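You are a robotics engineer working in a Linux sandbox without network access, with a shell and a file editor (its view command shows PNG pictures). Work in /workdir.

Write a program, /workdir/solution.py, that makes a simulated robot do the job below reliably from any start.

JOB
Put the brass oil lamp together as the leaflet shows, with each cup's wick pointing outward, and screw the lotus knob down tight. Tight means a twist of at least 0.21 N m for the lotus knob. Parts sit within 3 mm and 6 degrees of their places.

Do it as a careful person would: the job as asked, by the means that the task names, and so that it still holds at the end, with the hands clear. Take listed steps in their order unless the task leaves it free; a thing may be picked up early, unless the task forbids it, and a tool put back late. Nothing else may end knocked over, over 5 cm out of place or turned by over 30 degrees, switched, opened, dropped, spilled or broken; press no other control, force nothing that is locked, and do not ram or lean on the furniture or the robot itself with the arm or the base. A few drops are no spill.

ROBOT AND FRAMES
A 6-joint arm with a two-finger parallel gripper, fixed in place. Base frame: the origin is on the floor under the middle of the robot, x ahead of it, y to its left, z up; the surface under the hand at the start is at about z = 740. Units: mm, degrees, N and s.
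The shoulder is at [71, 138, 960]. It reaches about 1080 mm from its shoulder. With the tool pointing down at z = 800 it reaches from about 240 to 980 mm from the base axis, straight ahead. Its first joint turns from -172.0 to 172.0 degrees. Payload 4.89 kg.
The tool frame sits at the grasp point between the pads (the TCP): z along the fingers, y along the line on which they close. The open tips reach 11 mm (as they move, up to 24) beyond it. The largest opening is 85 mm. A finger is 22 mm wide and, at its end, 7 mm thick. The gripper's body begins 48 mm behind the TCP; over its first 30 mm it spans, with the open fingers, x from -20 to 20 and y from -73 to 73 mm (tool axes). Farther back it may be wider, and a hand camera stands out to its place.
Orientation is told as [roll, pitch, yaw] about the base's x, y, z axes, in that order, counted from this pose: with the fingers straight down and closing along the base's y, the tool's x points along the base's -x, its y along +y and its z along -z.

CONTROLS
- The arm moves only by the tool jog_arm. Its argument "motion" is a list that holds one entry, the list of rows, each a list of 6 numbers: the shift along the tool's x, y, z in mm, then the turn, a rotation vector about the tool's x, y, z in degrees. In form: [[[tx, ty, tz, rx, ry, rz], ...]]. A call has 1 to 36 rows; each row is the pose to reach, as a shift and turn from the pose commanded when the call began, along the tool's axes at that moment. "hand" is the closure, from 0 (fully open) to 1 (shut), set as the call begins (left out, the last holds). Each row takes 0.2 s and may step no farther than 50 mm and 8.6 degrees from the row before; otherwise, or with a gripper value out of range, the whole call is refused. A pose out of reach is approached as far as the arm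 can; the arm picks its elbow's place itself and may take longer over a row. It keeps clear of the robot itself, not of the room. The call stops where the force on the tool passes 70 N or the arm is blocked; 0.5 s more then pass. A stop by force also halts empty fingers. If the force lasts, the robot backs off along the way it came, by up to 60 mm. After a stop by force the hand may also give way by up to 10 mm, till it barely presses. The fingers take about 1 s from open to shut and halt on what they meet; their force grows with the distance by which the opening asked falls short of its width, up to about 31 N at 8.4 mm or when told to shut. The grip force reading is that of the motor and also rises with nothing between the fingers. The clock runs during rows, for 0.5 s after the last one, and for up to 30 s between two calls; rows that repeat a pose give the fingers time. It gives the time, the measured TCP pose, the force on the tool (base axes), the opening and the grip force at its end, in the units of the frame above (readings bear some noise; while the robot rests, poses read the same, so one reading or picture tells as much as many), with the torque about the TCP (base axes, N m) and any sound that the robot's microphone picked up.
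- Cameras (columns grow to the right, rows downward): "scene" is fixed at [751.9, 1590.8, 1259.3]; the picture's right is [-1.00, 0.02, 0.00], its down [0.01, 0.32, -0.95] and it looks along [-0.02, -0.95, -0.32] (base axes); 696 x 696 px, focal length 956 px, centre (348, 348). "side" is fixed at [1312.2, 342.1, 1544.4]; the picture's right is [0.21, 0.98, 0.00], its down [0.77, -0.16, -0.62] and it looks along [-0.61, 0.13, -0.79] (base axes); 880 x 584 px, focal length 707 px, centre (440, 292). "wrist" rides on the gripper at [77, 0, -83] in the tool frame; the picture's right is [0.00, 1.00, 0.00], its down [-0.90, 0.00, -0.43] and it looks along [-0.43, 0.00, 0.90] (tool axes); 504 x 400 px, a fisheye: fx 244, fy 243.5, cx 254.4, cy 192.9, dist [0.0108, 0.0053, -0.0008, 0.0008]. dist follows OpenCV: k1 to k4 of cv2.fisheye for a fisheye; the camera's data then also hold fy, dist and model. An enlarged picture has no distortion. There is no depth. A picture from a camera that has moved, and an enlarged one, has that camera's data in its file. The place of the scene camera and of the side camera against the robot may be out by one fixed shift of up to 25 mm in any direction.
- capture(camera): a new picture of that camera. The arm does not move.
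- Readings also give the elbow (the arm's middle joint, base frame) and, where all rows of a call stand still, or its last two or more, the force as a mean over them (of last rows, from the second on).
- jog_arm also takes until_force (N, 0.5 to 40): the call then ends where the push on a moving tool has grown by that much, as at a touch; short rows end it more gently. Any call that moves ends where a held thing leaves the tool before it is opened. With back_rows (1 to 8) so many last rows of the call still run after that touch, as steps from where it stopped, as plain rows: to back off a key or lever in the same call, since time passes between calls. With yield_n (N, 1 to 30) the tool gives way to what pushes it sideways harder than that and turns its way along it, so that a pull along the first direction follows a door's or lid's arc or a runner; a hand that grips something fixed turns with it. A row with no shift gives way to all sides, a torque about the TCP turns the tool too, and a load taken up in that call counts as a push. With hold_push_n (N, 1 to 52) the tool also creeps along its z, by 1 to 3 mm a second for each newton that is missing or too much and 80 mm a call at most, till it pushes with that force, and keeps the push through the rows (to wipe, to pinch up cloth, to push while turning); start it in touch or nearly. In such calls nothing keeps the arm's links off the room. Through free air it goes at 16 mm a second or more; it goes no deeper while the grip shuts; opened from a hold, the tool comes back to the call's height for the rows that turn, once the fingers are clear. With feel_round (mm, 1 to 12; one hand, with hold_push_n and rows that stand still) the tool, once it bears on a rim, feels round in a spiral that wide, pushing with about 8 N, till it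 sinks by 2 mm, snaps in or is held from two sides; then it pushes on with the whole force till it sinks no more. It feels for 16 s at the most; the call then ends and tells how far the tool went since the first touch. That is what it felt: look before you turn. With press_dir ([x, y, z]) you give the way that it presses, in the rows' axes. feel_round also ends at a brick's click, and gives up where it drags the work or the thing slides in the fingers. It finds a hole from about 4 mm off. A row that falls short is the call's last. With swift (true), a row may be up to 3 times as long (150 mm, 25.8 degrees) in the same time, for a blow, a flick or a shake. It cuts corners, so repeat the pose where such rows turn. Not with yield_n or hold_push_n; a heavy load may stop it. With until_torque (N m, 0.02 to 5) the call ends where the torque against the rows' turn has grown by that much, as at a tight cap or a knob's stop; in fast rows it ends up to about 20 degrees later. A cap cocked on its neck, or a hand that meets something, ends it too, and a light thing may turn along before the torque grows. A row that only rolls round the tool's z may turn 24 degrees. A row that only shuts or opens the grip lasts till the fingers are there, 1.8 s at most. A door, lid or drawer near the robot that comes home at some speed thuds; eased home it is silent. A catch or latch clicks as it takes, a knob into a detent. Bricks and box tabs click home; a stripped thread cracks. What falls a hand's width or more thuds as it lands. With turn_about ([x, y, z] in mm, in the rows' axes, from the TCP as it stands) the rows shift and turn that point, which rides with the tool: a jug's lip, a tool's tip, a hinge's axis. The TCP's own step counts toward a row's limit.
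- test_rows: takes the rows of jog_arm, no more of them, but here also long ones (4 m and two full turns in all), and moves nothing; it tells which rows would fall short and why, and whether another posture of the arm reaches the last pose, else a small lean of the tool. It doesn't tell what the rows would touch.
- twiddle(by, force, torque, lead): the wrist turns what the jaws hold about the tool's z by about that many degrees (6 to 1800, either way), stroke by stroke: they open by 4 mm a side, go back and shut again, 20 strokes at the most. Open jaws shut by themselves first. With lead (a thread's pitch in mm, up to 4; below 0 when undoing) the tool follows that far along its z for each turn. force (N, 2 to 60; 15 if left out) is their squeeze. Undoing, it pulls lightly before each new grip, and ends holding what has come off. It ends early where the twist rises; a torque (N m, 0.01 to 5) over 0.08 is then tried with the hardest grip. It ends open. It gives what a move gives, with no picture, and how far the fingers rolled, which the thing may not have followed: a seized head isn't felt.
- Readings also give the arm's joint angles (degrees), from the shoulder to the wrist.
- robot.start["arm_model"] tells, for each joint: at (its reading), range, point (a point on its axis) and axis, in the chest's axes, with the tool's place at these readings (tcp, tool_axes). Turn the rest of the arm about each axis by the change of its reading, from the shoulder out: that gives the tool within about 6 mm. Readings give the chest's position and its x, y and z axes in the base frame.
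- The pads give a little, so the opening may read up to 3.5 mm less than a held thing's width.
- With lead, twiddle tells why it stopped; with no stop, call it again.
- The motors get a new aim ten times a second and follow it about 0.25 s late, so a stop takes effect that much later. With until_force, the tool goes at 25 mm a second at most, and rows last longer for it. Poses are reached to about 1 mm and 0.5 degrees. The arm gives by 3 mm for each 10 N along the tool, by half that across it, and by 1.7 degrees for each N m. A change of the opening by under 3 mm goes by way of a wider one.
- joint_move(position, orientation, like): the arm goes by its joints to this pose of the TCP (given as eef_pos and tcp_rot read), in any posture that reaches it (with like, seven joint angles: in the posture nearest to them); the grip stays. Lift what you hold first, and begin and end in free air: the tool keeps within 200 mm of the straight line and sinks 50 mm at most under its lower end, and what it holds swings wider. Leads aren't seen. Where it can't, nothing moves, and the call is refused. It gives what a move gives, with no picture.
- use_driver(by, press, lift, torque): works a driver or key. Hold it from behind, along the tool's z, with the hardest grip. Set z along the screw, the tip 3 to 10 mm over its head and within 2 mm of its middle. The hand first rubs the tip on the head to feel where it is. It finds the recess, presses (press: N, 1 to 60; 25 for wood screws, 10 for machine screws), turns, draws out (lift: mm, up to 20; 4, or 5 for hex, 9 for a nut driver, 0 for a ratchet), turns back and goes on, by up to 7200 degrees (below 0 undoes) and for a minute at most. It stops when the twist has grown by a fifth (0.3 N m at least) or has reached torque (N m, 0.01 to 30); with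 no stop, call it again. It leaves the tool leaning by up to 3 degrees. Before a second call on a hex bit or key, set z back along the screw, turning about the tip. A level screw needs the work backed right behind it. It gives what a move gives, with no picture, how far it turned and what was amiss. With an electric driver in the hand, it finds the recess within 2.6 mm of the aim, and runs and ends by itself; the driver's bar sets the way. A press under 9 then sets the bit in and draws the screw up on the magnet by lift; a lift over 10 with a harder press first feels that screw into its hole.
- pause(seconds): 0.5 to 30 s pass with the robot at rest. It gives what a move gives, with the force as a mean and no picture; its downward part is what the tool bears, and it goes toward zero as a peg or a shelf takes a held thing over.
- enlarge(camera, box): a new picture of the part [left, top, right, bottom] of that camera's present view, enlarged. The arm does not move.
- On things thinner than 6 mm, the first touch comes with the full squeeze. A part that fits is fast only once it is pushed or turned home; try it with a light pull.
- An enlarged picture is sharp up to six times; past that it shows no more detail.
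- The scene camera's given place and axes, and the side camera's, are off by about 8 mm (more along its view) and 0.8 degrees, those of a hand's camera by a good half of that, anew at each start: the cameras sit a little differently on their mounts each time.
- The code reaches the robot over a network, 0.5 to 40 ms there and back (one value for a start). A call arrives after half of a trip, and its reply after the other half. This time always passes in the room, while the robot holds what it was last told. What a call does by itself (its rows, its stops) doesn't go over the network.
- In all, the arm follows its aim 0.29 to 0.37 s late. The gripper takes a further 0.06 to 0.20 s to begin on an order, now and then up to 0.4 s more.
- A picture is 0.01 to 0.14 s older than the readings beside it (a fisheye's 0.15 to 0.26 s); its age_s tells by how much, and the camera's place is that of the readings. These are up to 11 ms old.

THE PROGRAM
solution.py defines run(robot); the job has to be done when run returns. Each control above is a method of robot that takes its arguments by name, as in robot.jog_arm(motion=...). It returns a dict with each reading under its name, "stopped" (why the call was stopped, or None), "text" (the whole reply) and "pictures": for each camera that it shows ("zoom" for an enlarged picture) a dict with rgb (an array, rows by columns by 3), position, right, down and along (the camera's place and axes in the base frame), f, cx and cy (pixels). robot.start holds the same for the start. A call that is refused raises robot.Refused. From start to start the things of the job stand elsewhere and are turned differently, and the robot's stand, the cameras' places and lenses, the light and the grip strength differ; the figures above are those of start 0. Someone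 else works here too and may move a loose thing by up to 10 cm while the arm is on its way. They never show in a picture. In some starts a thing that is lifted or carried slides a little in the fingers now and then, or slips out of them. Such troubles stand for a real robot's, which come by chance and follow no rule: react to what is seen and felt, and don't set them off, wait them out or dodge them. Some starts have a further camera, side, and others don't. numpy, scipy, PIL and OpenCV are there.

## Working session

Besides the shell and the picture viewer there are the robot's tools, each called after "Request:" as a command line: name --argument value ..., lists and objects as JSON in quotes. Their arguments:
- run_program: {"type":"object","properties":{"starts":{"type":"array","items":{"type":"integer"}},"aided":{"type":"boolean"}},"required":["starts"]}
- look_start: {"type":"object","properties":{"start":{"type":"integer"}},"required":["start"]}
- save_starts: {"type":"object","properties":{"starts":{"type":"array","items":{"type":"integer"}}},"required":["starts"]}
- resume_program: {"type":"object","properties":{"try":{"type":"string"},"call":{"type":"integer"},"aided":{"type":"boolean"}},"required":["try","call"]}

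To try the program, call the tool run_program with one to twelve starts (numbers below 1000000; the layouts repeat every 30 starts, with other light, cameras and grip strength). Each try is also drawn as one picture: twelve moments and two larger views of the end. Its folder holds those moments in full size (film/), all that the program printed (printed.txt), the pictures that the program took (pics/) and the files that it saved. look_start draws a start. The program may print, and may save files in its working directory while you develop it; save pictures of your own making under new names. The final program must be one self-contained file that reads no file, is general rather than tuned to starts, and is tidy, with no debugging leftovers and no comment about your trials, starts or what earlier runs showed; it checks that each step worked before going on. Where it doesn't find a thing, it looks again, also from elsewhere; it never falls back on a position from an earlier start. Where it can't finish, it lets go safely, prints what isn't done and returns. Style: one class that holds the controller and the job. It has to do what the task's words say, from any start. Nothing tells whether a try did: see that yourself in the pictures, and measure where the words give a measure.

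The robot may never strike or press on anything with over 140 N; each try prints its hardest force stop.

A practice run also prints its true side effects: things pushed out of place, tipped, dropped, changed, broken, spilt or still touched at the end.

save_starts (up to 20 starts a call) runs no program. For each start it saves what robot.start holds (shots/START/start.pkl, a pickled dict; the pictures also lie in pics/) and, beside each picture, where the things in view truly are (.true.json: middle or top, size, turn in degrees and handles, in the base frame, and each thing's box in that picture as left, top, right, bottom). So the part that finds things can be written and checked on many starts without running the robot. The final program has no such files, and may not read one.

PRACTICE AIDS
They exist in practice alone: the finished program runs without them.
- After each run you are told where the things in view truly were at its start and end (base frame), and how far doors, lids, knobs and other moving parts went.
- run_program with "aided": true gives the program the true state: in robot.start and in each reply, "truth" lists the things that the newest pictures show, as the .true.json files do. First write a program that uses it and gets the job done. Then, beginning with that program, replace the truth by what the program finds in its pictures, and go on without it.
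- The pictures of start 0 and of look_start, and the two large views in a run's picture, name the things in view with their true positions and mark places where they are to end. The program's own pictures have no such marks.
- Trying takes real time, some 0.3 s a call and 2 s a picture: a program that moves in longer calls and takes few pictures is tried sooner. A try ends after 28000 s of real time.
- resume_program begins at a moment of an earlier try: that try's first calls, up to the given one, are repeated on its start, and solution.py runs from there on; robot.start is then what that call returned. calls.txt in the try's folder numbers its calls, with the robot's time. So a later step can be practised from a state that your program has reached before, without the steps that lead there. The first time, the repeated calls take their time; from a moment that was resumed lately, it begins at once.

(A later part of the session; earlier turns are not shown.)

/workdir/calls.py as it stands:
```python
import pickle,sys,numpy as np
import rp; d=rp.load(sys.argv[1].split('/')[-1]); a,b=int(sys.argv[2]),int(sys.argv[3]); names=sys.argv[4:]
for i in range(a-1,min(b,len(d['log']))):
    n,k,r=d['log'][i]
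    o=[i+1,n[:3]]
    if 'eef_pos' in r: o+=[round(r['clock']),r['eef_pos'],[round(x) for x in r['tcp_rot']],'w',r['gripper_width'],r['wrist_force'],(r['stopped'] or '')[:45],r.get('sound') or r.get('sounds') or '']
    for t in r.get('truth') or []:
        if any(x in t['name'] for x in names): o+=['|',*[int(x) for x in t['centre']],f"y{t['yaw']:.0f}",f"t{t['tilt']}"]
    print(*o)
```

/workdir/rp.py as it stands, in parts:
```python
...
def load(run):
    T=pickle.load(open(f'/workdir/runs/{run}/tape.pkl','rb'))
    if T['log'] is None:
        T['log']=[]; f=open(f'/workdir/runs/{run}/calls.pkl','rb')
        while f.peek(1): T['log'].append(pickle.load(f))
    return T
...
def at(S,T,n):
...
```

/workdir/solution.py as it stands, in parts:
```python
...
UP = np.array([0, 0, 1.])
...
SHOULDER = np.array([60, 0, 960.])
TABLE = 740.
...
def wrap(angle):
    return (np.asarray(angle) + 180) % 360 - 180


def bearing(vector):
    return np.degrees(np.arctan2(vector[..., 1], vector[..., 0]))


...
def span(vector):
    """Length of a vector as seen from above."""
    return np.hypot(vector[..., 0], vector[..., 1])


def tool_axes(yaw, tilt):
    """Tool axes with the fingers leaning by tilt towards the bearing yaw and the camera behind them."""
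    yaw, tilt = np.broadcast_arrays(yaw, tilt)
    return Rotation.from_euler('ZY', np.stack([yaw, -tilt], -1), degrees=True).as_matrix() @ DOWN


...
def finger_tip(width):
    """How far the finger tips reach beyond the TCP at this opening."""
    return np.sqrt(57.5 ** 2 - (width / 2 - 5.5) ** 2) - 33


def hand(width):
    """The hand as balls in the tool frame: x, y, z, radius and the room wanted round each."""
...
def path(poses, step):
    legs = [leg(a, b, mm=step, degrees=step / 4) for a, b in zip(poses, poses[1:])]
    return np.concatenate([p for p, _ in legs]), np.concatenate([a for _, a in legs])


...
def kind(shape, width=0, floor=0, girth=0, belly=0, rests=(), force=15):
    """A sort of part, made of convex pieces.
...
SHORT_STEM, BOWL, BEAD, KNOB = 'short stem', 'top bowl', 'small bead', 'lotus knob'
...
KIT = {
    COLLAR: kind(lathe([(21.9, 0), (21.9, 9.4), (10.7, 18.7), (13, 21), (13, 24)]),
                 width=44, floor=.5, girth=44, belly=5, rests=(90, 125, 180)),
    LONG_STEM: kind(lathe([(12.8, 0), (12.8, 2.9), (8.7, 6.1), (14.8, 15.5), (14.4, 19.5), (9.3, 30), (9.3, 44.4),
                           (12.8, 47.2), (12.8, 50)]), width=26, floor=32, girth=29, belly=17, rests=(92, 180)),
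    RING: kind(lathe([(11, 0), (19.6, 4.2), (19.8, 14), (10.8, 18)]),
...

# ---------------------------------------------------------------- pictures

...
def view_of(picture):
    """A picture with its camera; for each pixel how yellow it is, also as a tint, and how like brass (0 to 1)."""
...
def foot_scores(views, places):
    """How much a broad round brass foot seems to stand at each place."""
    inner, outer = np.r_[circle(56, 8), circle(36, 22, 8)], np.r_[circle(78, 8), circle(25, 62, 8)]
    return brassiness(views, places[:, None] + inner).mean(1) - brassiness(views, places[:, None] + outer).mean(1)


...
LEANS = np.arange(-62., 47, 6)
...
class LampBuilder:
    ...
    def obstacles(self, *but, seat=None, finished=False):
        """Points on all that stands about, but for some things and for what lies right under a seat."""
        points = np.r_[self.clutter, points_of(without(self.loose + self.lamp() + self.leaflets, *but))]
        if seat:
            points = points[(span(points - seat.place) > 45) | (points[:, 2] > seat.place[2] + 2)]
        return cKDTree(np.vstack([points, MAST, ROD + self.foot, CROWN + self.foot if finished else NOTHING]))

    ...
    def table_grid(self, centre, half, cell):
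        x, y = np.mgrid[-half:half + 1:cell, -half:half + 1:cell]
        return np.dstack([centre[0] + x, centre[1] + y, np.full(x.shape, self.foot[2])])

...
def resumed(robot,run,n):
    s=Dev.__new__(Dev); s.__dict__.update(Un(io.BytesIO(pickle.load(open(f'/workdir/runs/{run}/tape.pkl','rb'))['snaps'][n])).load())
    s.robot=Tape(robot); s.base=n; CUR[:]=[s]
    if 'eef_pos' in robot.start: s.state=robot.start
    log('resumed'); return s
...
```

Request:
run_program --starts '[57,60,67,69,70,76,77]' --aided true

```text
start 57: the program ran to its end; ended at 1182 s after 537 calls; force stops 0; side effects: none; picture: runs/035_start57/film.png
truly, at the start (base frame, mm): lamp foot middle [244.0, 763.0, 855.0], turned -87.0 degrees; bell collar middle [462.0, 904.0, 752.0], turned -122.0 degrees; long stem middle [434.0, 821.0, 765.0], turned 119.0 degrees; wide ring middle [335.0, 537.0, 749.0], turned -83.0 degrees; five-armed carrier middle [426.0, 656.0, 751.0], turned 174.0 degrees; short stem middle [379.0, 798.0, 758.0], turned 21.0 degrees; top bowl middle [225.0, 601.0, 753.0], turned 180.0 degrees; small bead middle [94.0, 685.0, 747.0], turned -44.0 degrees; oil cup middle [225.0, 905.0, 754.0], turned 15.0 degrees; oil cup middle [103.0, 855.0, 754.0], turned -15.0 degrees; oil cup middle [37.0, 756.0, 754.0], turned -60.0 degrees; oil cup middle [129.0, 755.0, 754.0], turned 98.0 degrees; oil cup middle [61.0, 613.0, 754.0], turned 65.0 degrees; lotus knob middle [146.0, 605.0, 766.0], turned -168.0 degrees; leaflet middle [-310.0, 406.0, 873.0], turned -180.0 degrees; wooden piston middle [-130.0, 680.0, 776.0], turned 0.0 degrees
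truly, at the end (base frame, mm): lamp foot middle [245.0, 762.0, 855.0], turned -87.0 degrees; bell collar middle [245.0, 763.0, 782.0], turned -131.0 degrees; long stem middle [245.0, 762.0, 819.0], turned 109.0 degrees; wide ring middle [245.0, 762.0, 853.0], turned -79.0 degrees; five-armed carrier middle [249.0, 766.0, 873.0], turned 139.0 degrees; short stem middle [245.0, 762.0, 902.0], turned 19.0 degrees; top bowl middle [245.0, 762.0, 933.0], turned 175.0 degrees; small bead middle [245.0, 762.0, 953.0], turned -51.0 degrees; oil cup middle [310.0, 734.0, 881.0], turned -22.0 degrees; oil cup middle [177.0, 746.0, 881.0], turned -167.0 degrees; oil cup middle [209.0, 822.0, 881.0], turned 120.0 degrees; oil cup middle [239.0, 691.0, 881.0], turned -95.0 degrees; oil cup middle [292.0, 815.0, 881.0], turned 50.0 degrees; lotus knob middle [245.0, 762.0, 986.0], turned 170.0 degrees; leaflet middle [269.0, 389.0, 873.0], turned -178.0 degrees; wooden piston middle [-130.0, 680.0, 776.0], turned 0.0 degrees
Trouble: the fingers did not close on the five-armed carrier.
The lamp is built and its knob is tight.
built 13 tight True calls 537

start 60: the program ran to its end; ended at 1073 s after 462 calls; force stops 0; side effects: none; picture: runs/035_start60/film.png
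truly, at the start (base frame, mm): lamp foot middle [662.0, 423.0, 855.0], turned 135.0 degrees; bell collar middle [788.0, 383.0, 752.0], turned 50.0 degrees; long stem middle [846.0, 442.0, 765.0], turned 158.0 degrees; wide ring middle [661.0, 263.0, 749.0], turned -11.0 degrees; five-armed carrier middle [915.0, 317.0, 751.0], turned -132.0 degrees; short stem middle [1025.0, 357.0, 758.0], turned -47.0 degrees; top bowl middle [551.0, 334.0, 753.0], turned -21.0 degrees; small bead middle [468.0, 522.0, 747.0], turned -124.0 degrees; oil cup middle [800.0, 509.0, 754.0], turned 150.0 degrees; oil cup middle [622.0, 693.0, 754.0], turned 120.0 degrees; oil cup middle [697.0, 562.0, 754.0], turned -160.0 degrees; oil cup middle [571.0, 491.0, 754.0], turned 169.0 degrees; oil cup middle [642.0, 600.0, 754.0], turned 48.0 degrees; lotus knob middle [725.0, 495.0, 766.0], turned -125.0 degrees; leaflet middle [501.0, 149.0, 873.0], turned 134.0 degrees
truly, at the end (base frame, mm): lamp foot middle [662.0, 423.0, 855.0], turned 135.0 degrees; bell collar middle [661.0, 422.0, 782.0], turned 51.0 degrees; long stem middle [662.0, 422.0, 819.0], turned 163.0 degrees; wide ring middle [662.0, 423.0, 853.0], turned -11.0 degrees; five-armed carrier middle [656.0, 424.0, 873.0], turned -113.0 degrees; short stem middle [662.0, 422.0, 902.0], turned -47.0 degrees; top bowl middle [662.0, 423.0, 933.0], turned -28.0 degrees; small bead middle [662.0, 423.0, 953.0], turned -124.0 degrees; oil cup middle [667.0, 493.0, 881.0], turned 88.0 degrees; oil cup middle [729.0, 438.0, 881.0], turned 14.0 degrees; oil cup middle [615.0, 369.0, 881.0], turned -132.0 degrees; oil cup middle [698.0, 361.0, 881.0], turned -59.0 degrees; oil cup middle [596.0, 449.0, 881.0], turned 158.0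 degrees; lotus knob middle [662.0, 423.0, 986.0], turned -153.0 degrees; leaflet middle [502.0, 149.0, 873.0], turned 134.0 degrees; wooden piston middle [424.0, 608.0, 776.0], turned -45.0 degrees
The lamp is built and its knob is tight.
built 13 tight True calls 462

start 67: the program ran to its end; ended at 1025 s after 444 calls; force stops 0; side effects: none; picture: runs/035_start67/film.png
truly, at the start (base frame, mm): lamp foot middle [299.0, 748.0, 855.0], turned -179.0 degrees; bell collar middle [164.0, 844.0, 752.0], turned 178.0 degrees; long stem middle [402.0, 832.0, 765.0], turned -83.0 degrees; wide ring middle [472.0, 755.0, 749.0], turned 68.0 degrees; five-armed carrier middle [474.0, 644.0, 751.0], turned 3.0 degrees; short stem middle [531.0, 843.0, 758.0], turned 167.0 degrees; top bowl middle [276.0, 571.0, 753.0], turned -18.0 degrees; small bead middle [395.0, 530.0, 747.0], turned -5.0 degrees; oil cup middle [214.0, 928.0, 754.0], turned -134.0 degrees; oil cup middle [49.0, 831.0, 754.0], turned 80.0 degrees; oil cup middle [336.0, 885.0, 754.0], turned 69.0 degrees; oil cup middle [-12.0, 871.0, 754.0], turned -97.0 degrees; oil cup middle [124.0, 624.0, 754.0], turned 106.0 degrees; lotus knob middle [64.0, 590.0, 766.0], turned 39.0 degrees; leaflet middle [350.0, 394.0, 873.0], turned 180.0 degrees
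truly, at the end (base frame, mm): lamp foot middle [299.0, 748.0, 855.0], turned -179.0 degrees; bell collar middle [298.0, 748.0, 782.0], turned -173.0 degrees; long stem middle [299.0, 747.0, 819.0], turned -83.0 degrees; wide ring middle [298.0, 748.0, 853.0], turned 68.0 degrees; five-armed carrier middle [297.0, 742.0, 873.0], turned -18.0 degrees; short stem middle [298.0, 748.0, 902.0], turned 162.0 degrees; top bowl middle [299.0, 748.0, 933.0], turned -17.0 degrees; small bead middle [299.0, 748.0, 953.0], turned -43.0 degrees; oil cup middle [278.0, 681.0, 881.0], turned -106.0 degrees; oil cup middle [355.0, 789.0, 881.0], turned 35.0 degrees; oil cup middle [228.0, 748.0, 881.0], turned 178.0 degrees; oil cup middle [356.0, 706.0, 881.0], turned -35.0 degrees; oil cup middle [276.0, 815.0, 881.0], turned 108.0 degrees; lotus knob middle [299.0, 748.0, 986.0], turned 16.0 degrees; leaflet middle [350.0, 394.0, 873.0], turned 180.0 degrees; wooden piston middle [-80.0, 680.0, 776.0], turned 0.0 degrees
The lamp is built and its knob is tight.
built 13 tight True calls 444

start 69: the program ran to its end; ended at 1133 s after 622 calls; force stops 0; side effects: lamp knop on the floor; picture: runs/035_start69/film.png
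truly, at the start (base frame, mm): lamp foot middle [300.0, 705.0, 855.0], turned -180.0 degrees; bell collar middle [259.0, 850.0, 752.0], turned -91.0 degrees; long stem middle [487.0, 736.0, 765.0], turned -5.0 degrees; wide ring middle [420.0, 783.0, 749.0], turned -83.0 degrees; five-armed carrier middle [481.0, 563.0, 751.0], turned 171.0 degrees; short stem middle [470.0, 841.0, 758.0], turned -155.0 degrees; top bowl middle [328.0, 528.0, 753.0], turned -46.0 degrees; small bead middle [186.0, 647.0, 747.0], turned -43.0 degrees; oil cup middle [25.0, 638.0, 754.0], turned 111.0 degrees; oil cup middle [36.0, 772.0, 754.0], turned -120.0 degrees; oil cup middle [47.0, 493.0, 754.0], turned 46.0 degrees; oil cup middle [193.0, 805.0, 754.0], turned 88.0 degrees; oil cup middle [204.0, 530.0, 754.0], turned -45.0 degrees; lotus knob middle [121.0, 760.0, 766.0], turned -36.0 degrees; leaflet middle [334.0, 341.0, 873.0], turned 175.0 degrees
truly, at the end (base frame, mm): lamp foot middle [300.0, 705.0, 855.0], turned -180.0 degrees; bell collar middle [299.0, 704.0, 782.0], turned -91.0 degrees; long stem middle [300.0, 704.0, 819.0], turned -6.0 degrees; wide ring middle [181.0, 712.0, 9.0], turned 32.0 degrees; five-armed carrier middle [481.0, 563.0, 751.0], turned 171.0 degrees; short stem middle [470.0, 841.0, 758.0], turned -155.0 degrees; top bowl middle [328.0, 528.0, 753.0], turned -46.0 degrees; small bead middle [186.0, 647.0, 747.0], turned -43.0 degrees; oil cup middle [25.0, 638.0, 754.0], turned 111.0 degrees; oil cup middle [36.0, 772.0, 754.0], turned -120.0 degrees; oil cup middle [47.0, 493.0, 754.0], turned 46.0 degrees; oil cup middle [193.0, 805.0, 754.0], turned 88.0 degrees; oil cup middle [204.0, 530.0, 754.0], turned -45.0 degrees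; lotus knob middle [121.0, 760.0, 766.0], turned -36.0 degrees; brass die middle [-90.0, 805.0, 748.0], turned 0.0 degrees; press barrel middle [-80.0, 715.0, 768.0], turned 0.0 degrees
Trouble: the wide ring is not where it was.
Trouble: the wide ring slipped out of the fingers.
Trouble: the wide ring was not found.
Trouble: the wide ring was not found.
Trouble: the wide ring was not found.
Trouble: the wide ring was not found.
Not done: wide ring, five-armed carrier, oil cup, oil cup, oil cup, oil cup, oil cup, short stem, top bowl, small bead, lotus knob, tightening the knob
built 2 tight False calls 622

start 70: the program ran to its end; ended at 1644 s after 755 calls; force stops 0; side effects: none; picture: runs/035_start70/film.png
truly, at the start (base frame, mm): lamp foot middle [339.0, 698.0, 855.0], turned 173.0 degrees; bell collar middle [476.0, 859.0, 752.0], turned 0.0 degrees; long stem middle [552.0, 817.0, 765.0], turned 37.0 degrees; wide ring middle [392.0, 833.0, 749.0], turned 69.0 degrees; five-armed carrier middle [530.0, 592.0, 751.0], turned 83.0 degrees; short stem middle [582.0, 742.0, 758.0], turned -46.0 degrees; top bowl middle [352.0, 545.0, 753.0], turned 60.0 degrees; small bead middle [93.0, 544.0, 747.0], turned 48.0 degrees; oil cup middle [196.0, 806.0, 754.0], turned 142.0 degrees; oil cup middle [487.0, 746.0, 754.0], turned -133.0 degrees; oil cup middle [155.0, 591.0, 754.0], turned -116.0 degrees; oil cup middle [281.0, 845.0, 754.0], turned 22.0 degrees; oil cup middle [153.0, 672.0, 754.0], turned 58.0 degrees; lotus knob middle [235.0, 589.0, 766.0], turned -57.0 degrees; leaflet middle [358.0, 353.0, 873.0], turned 173.0 degrees
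truly, at the end (base frame, mm): lamp foot middle [340.0, 697.0, 855.0], turned 173.0 degrees; bell collar middle [340.0, 697.0, 782.0], turned 7.0 degrees; long stem middle [340.0, 697.0, 819.0], turned 26.0 degrees; wide ring middle [340.0, 697.0, 853.0], turned 76.0 degrees; five-armed carrier middle [344.0, 692.0, 873.0], turned 43.0 degrees; short stem middle [340.0, 697.0, 902.0], turned 103.0 degrees; top bowl middle [340.0, 697.0, 933.0], turned 57.0 degrees; small bead middle [340.0, 697.0, 953.0], turned 56.0 degrees; oil cup middle [388.0, 645.0, 881.0], turned -47.0 degrees; oil cup middle [331.0, 767.0, 881.0], turned 97.0 degrees; oil cup middle [271.0, 710.0, 881.0], turned 168.0 degrees; oil cup middle [306.0, 636.0, 881.0], turned -120.0 degrees; oil cup middle [404.0, 727.0, 881.0], turned 26.0 degrees; lotus knob middle [340.0, 697.0, 986.0], turned -78.0 degrees; leaflet middle [358.0, 353.0, 873.0], turned 173.0 degrees; wooden piston middle [-30.0, 630.0, 776.0], turned 0.0 degrees
Trouble: the fingers did not close on the bell collar.
Trouble: the short stem slipped out of the fingers.
Trouble: the short stem slipped out of the fingers.
The lamp is built and its knob is tight.
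built 13 tight True calls 755

start 76: the program ran to its end; ended at 1189 s after 533 calls; force stops 0; side effects: none; picture: runs/035_start76/film.png
truly, at the start (base frame, mm): lamp foot middle [269.0, 805.0, 855.0], turned 91.0 degrees; bell collar middle [385.0, 729.0, 752.0], turned 138.0 degrees; long stem middle [486.0, 831.0, 765.0], turned -135.0 degrees; wide ring middle [219.0, 697.0, 749.0], turned 146.0 degrees; five-armed carrier middle [507.0, 654.0, 751.0], turned -179.0 degrees; short stem middle [549.0, 910.0, 758.0], turned -124.0 degrees; top bowl middle [345.0, 626.0, 753.0], turned 113.0 degrees; small bead middle [390.0, 799.0, 747.0], turned -72.0 degrees; oil cup middle [221.0, 599.0, 754.0], turned -97.0 degrees; oil cup middle [59.0, 775.0, 754.0], turned 65.0 degrees; oil cup middle [129.0, 734.0, 754.0], turned 101.0 degrees; oil cup middle [380.0, 891.0, 754.0], turned -163.0 degrees; oil cup middle [126.0, 628.0, 754.0], turned -180.0 degrees; lotus knob middle [53.0, 611.0, 766.0], turned -30.0 degrees; leaflet middle [307.0, 421.0, 873.0], turned 178.0 degrees; star die middle [-70.0, 595.0, 748.0], turned 0.0 degrees
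truly, at the end (base frame, mm): lamp foot middle [269.0, 805.0, 855.0], turned 91.0 degrees; bell collar middle [269.0, 806.0, 782.0], turned 135.0 degrees; long stem middle [269.0, 805.0, 819.0], turned -140.0 degrees; wide ring middle [269.0, 805.0, 853.0], turned 164.0 degrees; five-armed carrier middle [267.0, 811.0, 873.0], turned -161.0 degrees; short stem middle [269.0, 806.0, 902.0], turned -125.0 degrees; top bowl middle [269.0, 806.0, 933.0], turned 113.0 degrees; small bead middle [269.0, 806.0, 953.0], turned -73.0 degrees; oil cup middle [249.0, 738.0, 881.0], turned -107.0 degrees; oil cup middle [326.0, 848.0, 881.0], turned 38.0 degrees; oil cup middle [246.0, 872.0, 881.0], turned 110.0 degrees; oil cup middle [328.0, 766.0, 881.0], turned -33.0 degrees; oil cup middle [199.0, 804.0, 881.0], turned -179.0 degrees; lotus knob middle [269.0, 805.0, 986.0], turned -55.0 degrees; leaflet middle [306.0, 422.0, 873.0], turned 179.0 degrees; press barrel middle [-80.0, 765.0, 768.0], turned 0.0 degrees
Trouble: the five-armed carrier is not where it was.
The lamp is built and its knob is tight.
built 13 tight True calls 533

start 77: the program ran to its end; ended at 1071 s after 516 calls; force stops 0; side effects: none; picture: runs/035_start77/film.png
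truly, at the start (base frame, mm): lamp foot middle [772.0, 521.0, 855.0], turned -127.0 degrees; bell collar middle [653.0, 439.0, 752.0], turned -31.0 degrees; long stem middle [833.0, 396.0, 765.0], turned 62.0 degrees; wide ring middle [891.0, 304.0, 749.0], turned 179.0 degrees; five-armed carrier middle [762.0, 205.0, 751.0], turned 147.0 degrees; short stem middle [962.0, 392.0, 758.0], turned -44.0 degrees; top bowl middle [655.0, 301.0, 753.0], turned 37.0 degrees; small bead middle [629.0, 571.0, 747.0], turned -155.0 degrees; oil cup middle [609.0, 731.0, 754.0], turned -32.0 degrees; oil cup middle [511.0, 646.0, 754.0], turned 64.0 degrees; oil cup middle [458.0, 438.0, 754.0], turned -131.0 degrees; oil cup middle [519.0, 540.0, 754.0], turned -35.0 degrees; oil cup middle [702.0, 388.0, 754.0], turned -145.0 degrees; lotus knob middle [605.0, 644.0, 766.0], turned 37.0 degrees; leaflet middle [419.0, 219.0, 873.0], turned 134.0 degrees
truly, at the end (base frame, mm): lamp foot middle [773.0, 522.0, 855.0], turned -129.0 degrees; bell collar middle [773.0, 521.0, 782.0], turned 26.0 degrees; long stem middle [773.0, 521.0, 819.0], turned 66.0 degrees; wide ring middle [773.0, 522.0, 853.0], turned -159.0 degrees; five-armed carrier middle [775.0, 527.0, 873.0], turned 162.0 degrees; short stem middle [773.0, 521.0, 902.0], turned -38.0 degrees; top bowl middle [773.0, 522.0, 933.0], turned 36.0 degrees; small bead middle [772.0, 521.0, 953.0], turned -158.0 degrees; oil cup middle [716.0, 480.0, 881.0], turned -145.0 degrees; oil cup middle [795.0, 588.0, 881.0], turned 72.0 degrees; oil cup middle [795.0, 454.0, 881.0], turned -71.0 degrees; oil cup middle [844.0, 522.0, 881.0], turned -1.0 degrees; oil cup middle [716.0, 563.0, 881.0], turned 144.0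 degrees; lotus knob middle [773.0, 522.0, 986.0], turned 20.0 degrees; press barrel middle [449.0, 704.0, 768.0], turned -45.0 degrees; wooden piston middle [389.0, 644.0, 776.0], turned -45.0 degrees
The lamp is built and its knob is tight.
built 13 tight True calls 516
```

```bash
cd /workdir; F='put miss|enter miss|\] (rod|pegs|put|seen) '; for s in 69 70; do for n in $(grep "TROUBLE" runs/035_start$s/log.txt | grep -E "slipped out of the fingers'\), [0-9]\)\] " | sed 's/\[\([0-9]*\).*/\1/' | head -2); do python3 calls.py runs/035_start$s $((n-3)) $((n+2)) "$([ $s = 69 ] && echo 'wide ring' || echo 'short stem')"; done; done; grep -v -E "$F" runs/035_start70/log.txt | sed -n '/short stem/,$p' | cut -c1-140 | head -24; grep -A3 -B3 "did not close" runs/035_start57/log.txt | head -8 | cut -c1-150; grep -E "orbit|w-?[0-9]" runs/035_start77/log.txt | cut -c1-250
```

```text
252 jog 453 [360.1, 793.4, 765.7] [1, 28, -17] w 36.8 [-0.2, -1.0, 0.1]   | 355 795 749 y-85 t0
253 jog 454 [360.1, 793.4, 765.6] [1, 28, -17] w 36.8 [-0.4, 0.3, -0.3]   | 355 795 749 y-85 t0
254 jog 455 [359.7, 793.2, 826.7] [0, 28, -18] w 36.8 [0.8, 0.0, -0.8]   | 354 795 810 y-85 t0
255 jog 458 [327.7, 745.2, 1005.1] [0, 28, -18] w 30.9 [-0.5, 0.7, 0.2] stopped in row 6: the held thing left the too  | 211 757 51 y-95 t151
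256 pau 460 [327.7, 745.3, 1005.1] [0, 28, -18] w 30.9 [-0.4, -0.6, -1.1]   | 181 712 9 y32 t0
257 jog 467 [301.9, 694.3, 1073.3] [0, 5, 136] w 30.9 [-0.3, -0.3, 1.4]   | 181 712 9 y32 t0
442 jog 858 [581.4, 741.3, 786.2] [0, -6, 96] w 37.6 [0.0, -0.1, -0.4]   | 582 742 758 y-46 t0
443 jog 860 [581.4, 741.3, 786.2] [0, -6, 96] w 23.8 [0.6, -0.2, 0.4]   | 581 742 758 y-46 t0
444 jog 861 [581.4, 741.3, 786.2] [0, -6, 96] w 23.8 [-0.8, -0.4, -0.2]   | 581 742 758 y-46 t0
445 jog 863 [581.4, 743.3, 845.7] [0, -6, 96] w 19.5 [0.3, 0.1, 0.2] stopped in row 2: the held thing left the too  | 522 786 751 y97 t90
446 pau 866 [581.4, 743.3, 845.7] [0, -6, 96] w 19.5 [-0.4, 0.6, -0.1]   | 522 786 751 y97 t90
447 jog 867 [581.4, 743.3, 845.6] [0, -6, 96] w 19.5 [-2.2, 0.7, -0.7]   | 522 786 751 y97 t90
569 jog 1141 [482.5, 580.8, 769.7] [0, -10, 21] w 37.7 [-0.4, 0.5, -0.2]   | 500 588 751 y111 t90
570 jog 1142 [482.5, 580.8, 769.7] [0, -10, 21] w 22.0 [0.9, -0.2, -0.1]   | 500 588 751 y111 t90
571 jog 1144 [482.5, 580.8, 769.6] [0, -10, 21] w 22.0 [-0.6, 0.3, 0.3]   | 500 588 751 y111 t90
572 jog 1146 [483.2, 579.9, 830.7] [0, -10, 21] w 17.2 [0.3, 0.5, -0.2] stopped in row 2: the held thing left the too  | 487 584 758 y111 t0
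573 pau 1148 [483.2, 580.0, 830.7] [0, -10, 21] w 17.2 [0.3, 0.6, 0.4]   | 487 584 758 y111 t0
574 jog 1149 [484.1, 580.1, 830.7] [0, -10, 21] w 17.2 [-0.1, 0.4, -0.3]   | 487 584 758 y111 t0
[436 844s] take short stem [583.0, 742.0, 740.0] room 1.0 tilt 6.0 yaw -264.0 
[445 863s] TROUBLE [((0, 'the fingers did not close on the bell collar'), 1), ((9, 'the short stem slipped out of the fingers'), 1)] stopped
[447 867s] stock begins foot[-0.5,-0.0,0.0]m0.53
[467 902s] rod
[505 979s] tumbled short stem 4 [539.6, 787.6, 751.6] tilt 91.0 m 0.85 ([522.0, 786.0, 751.0], 90)
[505 979s] stock 7 missing []
[505 979s] take short stem [540.0, 788.0, 752.0] room 0.91 tilt -8.0 yaw -174.0 FALLEN -0.01>0.20
[534 1049s] tumbled short stem 4 [511.0, 567.6, 751.2] tilt 90.0 m 0.89 ([494.0, 575.0, 751.0], 90)
[534 1049s] take short stem [511.0, 568.0, 751.0] room 1.93 tilt -8.0 yaw -203.0 FALLEN 0.00>0.21
[563 1124s] tumbled short stem 4 [517.0, 593.9, 751.3] tilt 90.0 m 0.84 ([500.0, 588.0, 751.0], 90)
[563 1124s] take short stem [517.0, 594.0, 751.0] room 1.86 tilt 10.0 yaw 21.0 FALLEN -0.00>0.95
[572 1146s] TROUBLE [((0, 'the fingers did not close on the bell collar'), 1), ((9, 'the short stem slipped out of the fingers'), 2)] stoppe
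[574 1149s] stock begins foot[-0.1,0.3,0.0]m0.55
[595 1189s] rod
[635 1270s] tumbled short stem 4 [487.3, 583.9, 740.2] tilt 0.0 m 0.89 ([487.0, 584.0, 758.0], 0)
[635 1270s] stock 7 missing []
[645 1287s] take short stem [487.0, 584.0, 740.0] room 1.0 tilt -0.0 yaw -150.0 
[669 1332s] take top bowl [352.0, 545.0, 740.0] room 1.0 tilt -0.0 yaw 6.0 
[691 1366s] take small bead [93.0, 544.0, 740.0] room 1.0 tilt 6.0 yaw -12.0 
[711 1400s] take lotus knob [235.0, 589.0, 740.0] room 1.0 tilt -0.0 yaw 6.0 
[726 1480s] screw 720 False 1004.4 720.0 None
[734 1560s] screw 1080 False 999.3 1000.0 None
[735 1610s] screw 1080 True 997.9 430.0 the twist at the wrist rose to the torque asked for hten[-0.4,-0.0,-4.1]m0.43
[212 408s] rod foot[-0.5,-0.2,0.0]m0.87 ON wide ring (0, 844.0)
[214 411s] take five-armed carrier [426.0, 650.0, 740.0] room 1.0 tilt 20.0 yaw -204.0 
[216 419s] seen [-0.96, 0.33, 0.0] 0.84 dyaw 0.0 grip 0.1 [-0.2, 0.7, 0.1]
[219 426s] TROUBLE [((3, 'the fingers did not close on the five-armed carrier'), 1)] None
[222 431s] stock begins foot[0.2,0.1,0.0]m0.80
[242 464s] rod
[242 464s] pegs
[308 595s] pegs foot[0.1,-0.2,0.0]m0.82 c0.71/0.94 c0.69/0.94 c0.72/1.00 c0.70/0.95 c0.72/0.94 lamp[0.1,0.1,0.0]r2.5m0.69 w-0.8(t-0.7) w-0.2(t-0.1) w0.3(t-0.1) w-1.7(t-1.6) w0.9(t0.4)
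[393 735s] orbit 0.0 -14.5 True -14.3 [1.8, -1.9, -0.5] [-0.02, 0.05, 0.04]
[395 741s] orbit -14.5 -104.5 True -104.7 [0.2, 1.7, -2.1] [-0.12, 0.15, 0.0]
[399 753s] orbit -14.5 -104.5 True -104.7 [-2.9, -5.1, 1.6] [0.01, 0.02, 0.05]
[403 766s] orbit -14.5 -104.5 True -104.5 [-1.0, 1.0, -6.3] [-0.17, 0.17, 0.0]
[407 778s] orbit -14.5 -104.5 True -104.6 [1.5, -1.9, 5.3] [-0.02, 0.07, 0.0]
[411 791s] orbit -14.5 -104.5 True -104.4 [2.5, -1.8, -2.9] [0.05, -0.03, 0.04]
[415 803s] orbit -14.5 -104.5 True -104.7 [-3.7, -1.0, 2.6] [0.03, 0.03, 0.04]
[419 815s] orbit -14.5 -104.5 True -104.2 [5.6, 2.6, 0.3] [-0.03, -0.05, 0.06]
[423 828s] orbit -14.5 -104.5 True -104.3 [0.0, -6.0, 1.6] [0.05, -0.03, -0.01]
[432 845s] orbit 0.0 -14.8 True -14.6 [0.0, -2.7, 0.1] [-0.02, 0.0, 0.02]
[434 850s] orbit -14.8 -104.8 True -104.9 [2.2, -4.0, -0.4] [-0.01, 0.02, 0.03]
[438 863s] orbit -14.8 -104.8 True -104.9 [0.3, 1.4, 3.3] [-0.01, -0.04, 0.03]
[442 875s] orbit -14.8 -104.8 True -104.6 [-2.3, -0.3, -3.5] [0.03, 0.03, 0.04]
[446 887s] orbit -14.8 -104.8 True -104.5 [0.0, 1.3, 0.6] [0.02, 0.0, 0.01]
[450 899s] orbit -14.8 -104.8 True -104.5 [0.8, 0.2, -0.2] [0.02, 0.01, 0.0]
[454 911s] orbit -14.8 -104.8 True -104.4 [3.3, 2.8, 0.9] [0.07, -0.08, -0.01]
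[458 924s] orbit -14.8 -104.8 True -104.6 [-2.0, -3.6, 0.0] [-0.08, 0.13, 0.0]
[462 935s] orbit -14.8 -104.8 True -104.7 [-3.3, -1.2, -0.3] [-0.17, 0.14, 0.04]
[466 948s] orbit -14.8 -104.8 True -104.9 [-1.3, 3.8, 0.0] [-0.21, 0.14, 0.02]
[470 960s] orbit -14.8 -104.8 True -104.8 [-0.4, -3.1, -3.5] [0.04, 0.03, 0.03]
[474 973s] orbit -14.8 -104.8 True -104.7 [-1.6, -4.0, 5.3] [-0.04, 0.06, 0.02]
[478 986s] orbit -14.8 -104.8 True -105.1 [3.1, 2.4, -5.1] [0.05, -0.04, 0.02]
[480 992s] orbit 0.0 90.3 True 90.5 [-0.7, -0.5, -0.7] [-0.02, 0.01, 0.04]
[482 998s] orbit 90.3 0.3 True 0.3 [0.9, 1.6, 8.0] [-0.12, 0.04, -0.01]
[486 1011s] orbit 90.3 0.3 True 0.2 [-3.8, -2.8, -16.0] [-0.01, -0.01, 0.02]
[490 1024s] orbit 90.3 0.3 True 0.5 [0.9, 0.4, 7.4] [-0.06, 0.06, 0.02]
[494 1038s] orbit 90.3 0.3 False 12.0 [0.5, 1.4, -1.8] [0.01, 0.08, -0.23]
[508 1063s] pegs c0.63/0.94 c0.55/0.94 c0.64/0.98 c0.63/0.99 c0.65/0.94 lamp[1.1,0.8,0.0]r1.6m0.61 w-1.2(t-1.9) w0.3(t0.5) w1.2(t0.9) w-1.3(t-1.6) w-0.2(t-0.4)
```

```bash
cd /workdir && python3 - <<'E'
import rp
for run in ('035_start57','035_start60'):
    T=rp.load(run)
    n,k,r=[x for x in T['log'] if x[0]=='twiddle'][-1]
    print(k,[l for l in r['text'].splitlines() if not l.startswith(('chest','elbow','joint','truth'))])
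T=rp.load('035_start77')
for i in range(489,497):
    n,k,r=T['log'][i]
    print(i+1,r.get('tcp_rot'),r.get('wrist_force'),r.get('wrist_torque'),r.get('stopped'),[ (t['yaw'],t['centre'][2]) for t in r.get('truth',[]) if t['name'] in('lotus knob','lamp foot')])
E
grep -l "orbit -" runs/0{24,25,28,3?}*/log.txt; grep -h "False" runs/024_start17/log.txt | grep orbit
```

```text
{'by': 1080, 'force': 30, 'torque': 0.26, 'lead': 1.25} ['clock: 1130.1', 'eef_pos: [244.9, 762.0, 995.0]', 'tcp_rot: [1.2, -0.1, 51.6]', 'wrist_force: [0.3, -0.6, -0.4]', 'mean force: [-0.21, 0.06, -0.03]', 'wrist_torque: [-0.02, 0.01, -0.01]', 'gripper_width: 42.7', 'grasp_force: 0.0', 'fingers rolled: 435.0', 'strokes: 5', 'stopped: the twist at the wrist rose to the torque asked for']
{'by': 1080, 'force': 30, 'torque': 0.26, 'lead': 1.25} ['clock: 1015.2', 'eef_pos: [661.7, 423.0, 999.9]', 'tcp_rot: [-0.9, -0.1, -53.9]', 'wrist_force: [-0.4, 0.0, 1.0]', 'mean force: [-0.18, 0.04, -0.21]', 'wrist_torque: [0.02, 0.0, 0.01]', 'gripper_width: 42.7', 'grasp_force: 0.0', 'fingers rolled: 347.0', 'strokes: 4', 'stopped: the twist at the wrist rose to the torque asked for']
490 [-0.1, -12.4, -8.6] [0.9, 0.4, 7.4] [-0.06, 0.06, 0.02] None [(-127.0, 855.0), (98.0, 987.0)]
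491 [-0.1, -12.4, -8.6] [0.0, -0.7, -0.4] [0.02, 0.01, 0.0] None [(-127.0, 855.0), (98.0, 987.0)]
492 [0.4, -12.3, 80.8] [-0.5, -0.4, 0.7] [0.0, 0.03, 0.0] None [(-127.0, 855.0), (98.0, 987.0)]
493 [0.4, -12.3, 80.8] [-0.2, -0.5, -0.4] [-0.01, 0.01, -0.01] None [(-127.0, 855.0), (98.0, 987.0)]
494 [0.1, -12.0, 2.9] [0.5, 1.4, -1.8] [0.01, 0.08, -0.23] stopped in row 18: the torque grew by the amount asked; the commanded pose is now the measured one [(-129.0, 855.0), (20.0, 986.0)]
495 [0.1, -12.0, 3.6] [-0.2, 0.1, 0.2] [-0.01, 0.01, 0.01] None [(-129.0, 855.0), (20.0, 986.0)]
496 [0.1, -12.0, 3.6] [0.2, 0.0, -0.3] [-0.03, 0.0, -0.02] None [(-129.0, 855.0), (20.0, 986.0)]
497 [0.3, -5.9, 32.8] [-0.6, 0.0, -0.1] [0.02, 0.01, 0.01] None [(-129.0, 855.0), (20.0, 986.0)]
runs/024_start17/log.txt
runs/035_start77/log.txt
[460 938s] orbit 90.0 0.0 False 11.8 [-0.3, -0.4, -0.5] [0.02, 0.02, -0.21]
```

```bash
cd /workdir && python3 calls.py runs/035_start70 512 524 "short stem" | cut -c1-150; cat > t51.py <<'E'
import rp,solution as S,numpy as np
from solution import *
T=rp.load('035_start70')
for n in (505,534,563):
    s=rp.at(S,T,n); part=[p for p in s.loose if p.name==SHORT_STEM][0]; kind=KIT[part.name]; axis=part.axes[:,2]; way=bearing(axis); ob=s.obstacles(part)
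    print(n,'way',way)
    for side in (1,-1):
        axes = tool_axes(way + 90 - 90 * side, LEANS)
        tips = kind.belly * axis + 7 * axes[:, :, 2]
        tips[:, 2] = np.maximum(tips[:, 2], s.foot[2] + 1.5 - part.place[2] + 11 * np.abs(axes[:, 2, 0]))
        offsets = tips - finger_tip(kind.girth) * axes[:, :, 2]
        room = np.min([s.room(ob, part.place + offsets + h * UP, axes, hand(w)) for h, w in ((0, kind.girth), (0, 38), (25, 38), (60, 38))], 0)
        print(side,' '.join(f'{a:.0f}:{b:.1f}' for a,b in zip(LEANS,room)))
E
python3 t51.py
```

```text
512 jog 996 [503.9, 783.4, 769.4] [0, 8, -173] w 21.8 [0.7, 0.0, -0.4]   | 522 786 751 y97 t90
513 jog 998 [503.9, 783.4, 769.4] [0, 8, -173] w 21.8 [0.4, 0.9, 0.0]   | 522 786 751 y97 t90
514 jog 999 [505.3, 784.8, 826.4] [0, 8, -173] w 21.8 [-0.1, 0.7, -0.5]   | 523 787 808 y97 t90
515 jog 1008 [512.3, 613.3, 815.2] [0, -2, 24] w 21.8 [0.0, 0.1, -0.3]   | 499 607 794 y-62 t81
516 jog 1011 [509.5, 569.2, 811.7] [0, -4, -23] w 21.8 [0.0, -0.4, -0.5]   | 497 575 790 y-108 t78
517 jog 1013 [509.8, 568.5, 783.8] [0, -4, -23] w 21.8 [0.0, -0.2, -1.6]   | 497 574 762 y-108 t78
518 jog 1015 [510.7, 567.6, 776.5] [0, -4, -23] w 21.8 [0.6, 0.3, 0.0]   | 498 573 755 y-108 t78
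519 jog 1016 [510.6, 567.6, 776.5] [0, -4, -23] w 32.4 [1.0, 0.0, 0.2]   | 494 575 751 y-113 t90
520 jog 1018 [510.7, 567.5, 811.4] [0, -4, -23] w 32.4 [0.1, -0.1, -0.9]   | 494 575 751 y-113 t90
521 jog 1024 [530.4, 563.9, 910.2] [0, -5, -19] w 32.4 [0.5, -0.8, 0.6]   | 494 575 751 y-113 t90
522 jog 1030 [549.1, 534.4, 910.7] [0, -34, 132] w 32.4 [0.5, 0.0, 0.3]   | 494 575 751 y-113 t90
523 jog 1032 [555.0, 533.4, 851.6] [0, -36, 144] w 32.4 [0.1, -0.3, 0.3]   | 494 575 751 y-113 t90
524 enl | 494 575 751 y-113 t90
505 way -173.5225377757199
1 -62:-3.6 -56:-4.0 -50:-4.2 -44:-4.1 -38:-2.6 -32:-2.9 -26:-3.7 -20:-2.6 -14:-0.9 -8:0.9 -2:-0.1 4:-1.7 10:-9.0 16:-9.0 22:-9.0 28:-9.0 34:-9.0 40:-9.0 46:-9.0
-1 -62:-9.0 -56:-9.0 -50:-9.0 -44:-9.0 -38:-9.0 -32:-9.0 -26:-9.0 -20:-9.0 -14:-9.0 -8:-9.0 -2:-1.1 4:0.3 10:0.3 16:-1.5 22:-3.1 28:-3.7 34:-2.5 40:-3.3 46:-3.9
534 way 156.84471930029986
1 -62:-4.7 -56:-4.9 -50:-4.5 -44:-4.5 -38:-4.3 -32:-3.0 -26:-1.6 -20:-0.1 -14:0.9 -8:1.9 -2:2.0 4:2.0 10:2.0 16:2.0 22:1.8 28:1.4 34:1.1 40:1.1 46:0.5
-1 -62:-1.2 -56:-0.5 -50:0.2 -44:0.7 -38:1.2 -32:1.2 -26:1.5 -20:2.0 -14:2.0 -8:1.2 -2:-0.1 4:-0.4 10:-0.4 16:-1.2 22:-1.4 28:-2.1 34:-3.6 40:-4.5 46:-4.8
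563 way -159.4146437828696
1 -62:-3.9 -56:-4.0 -50:-4.2 -44:-4.0 -38:-3.1 -32:-2.0 -26:-1.0 -20:0.1 -14:1.1 -8:2.0 -2:2.0 4:2.0 10:2.0 16:2.0 22:2.0 28:2.0 34:1.9 40:1.2 46:-1.3
-1 -62:-9.0 -56:-9.0 -50:-9.0 -44:-0.3 -38:1.7 -32:2.0 -26:2.0 -20:2.0 -14:2.0 -8:2.0 -2:2.0 4:2.0 10:1.9 16:0.8 22:-0.3 28:-1.3 34:-2.4 40:-3.4 46:-4.3
```

```bash
cd /workdir; ls shots | tr '\n' ' '; cat > t52.py <<'E'
import pickle,glob,json,os,re,numpy as np,solution as S,rp
from solution import *
s=LampBuilder.__new__(LampBuilder); s.foot=TABLE*UP
g=s.table_grid(SHOULDER,1000,10).reshape(-1,3); g=g[(span(g-SHOULDER)>250)&(span(g-SHOULDER)<1000)]
items=[]
for r in sorted(glob.glob('runs/03[1-5]_*')):
    if os.path.exists(r+'/tape.pkl'):
        T=rp.load(os.path.basename(r)); st=T['start']; foot=[t for t in T['truth'] if t['name']=='lamp foot'][0]['centre']
        sc=[x for x in T['log'][:3] if x[0]=='capture'][0][2]['pictures']['scene']
        o=[]
        for vs in ([view_of(sc)],[view_of(st['pictures']['wrist'])]):
            q=np.concatenate([foot_scores(vs,x) for x in np.array_split(g,8)]); d=span(g-foot)
            o.append(f'{q[d<120].max():.2f}/{q[d>180].max():.2f}')
        print(r[5:],*o,int(wrap(bearing(np.array(foot)-SHOULDER)-bearing(np.array(st['eef_pos'])-SHOULDER))),int(span(np.array(st['eef_pos'])-SHOULDER)),end=' | ')
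E
python3 t52.py
```

```text
0 1 10 11 12 13 14 15 16 17 19 2 20 21 22 23 24 25 26 27 28 29 3 4 48 5 6 7 8 9 031_start20 0.91/0.49 0.80/0.28 0 464 | 031_start24 0.81/0.46 0.93/0.37 -36 596 | 031_start25 0.96/0.48 0.86/0.27 37 493 | 031_start26 0.76/0.46 0.88/0.37 -15 489 | 031_start27 0.95/0.46 0.43/0.35 -43 564 | 031_start28 0.80/0.43 0.90/0.27 37 393 | 031_start29 0.89/0.54 0.83/0.33 -15 468 | 031_start5 0.91/0.45 0.42/0.32 -11 581 | 032_start34 0.98/0.49 0.82/0.35 -11 501 | 032_start36 0.98/0.47 0.75/0.57 40 612 | 032_start48 0.94/0.44 0.82/0.33 29 544 | 032_start52 0.96/0.49 0.84/0.43 41 515 | 033_start32 0.87/0.52 0.36/0.22 46 481 | 033_start38 0.90/0.37 0.87/0.34 -26 448 | 033_start42 0.70/0.46 0.88/0.33 -37 531 | 033_start43 0.72/0.50 0.81/0.35 -8 460 | 033_start49 0.78/0.46 0.89/0.29 -38 525 | 033_start51 0.93/0.51 0.85/0.37 21 537 | 033_start52 0.96/0.49 0.84/0.43 41 515 | 034_start33 0.91/0.40 0.52/0.31 -21 510 | 034_start45 0.95/0.37 0.03/0.12 -66 183 | 034_start51 0.93/0.50 0.85/0.37 21 537 | 034_start57 0.91/0.48 0.73/0.34 -35 613 | 034_start61 0.58/0.50 0.67/0.29 4 597 | 034_start64 0.92/0.56 0.75/0.29 -1 464 | 034_start73 0.77/0.44 0.85/0.31 -24 635 | 035_start57 0.91/0.48 0.73/0.34 -35 613 | 035_start60 0.78/0.40 0.74/0.56 16 584 | 035_start67 0.80/0.44 0.73/0.27 12 588 | 035_start69 0.98/0.48 0.65/0.25 0 603 | 035_start70 0.84/0.42 0.67/0.34 14 602 | 035_start76 0.96/0.39 0.76/0.34 -12 524 | 035_start77 0.79/0.40 0.94/0.33 45 501 | 
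```

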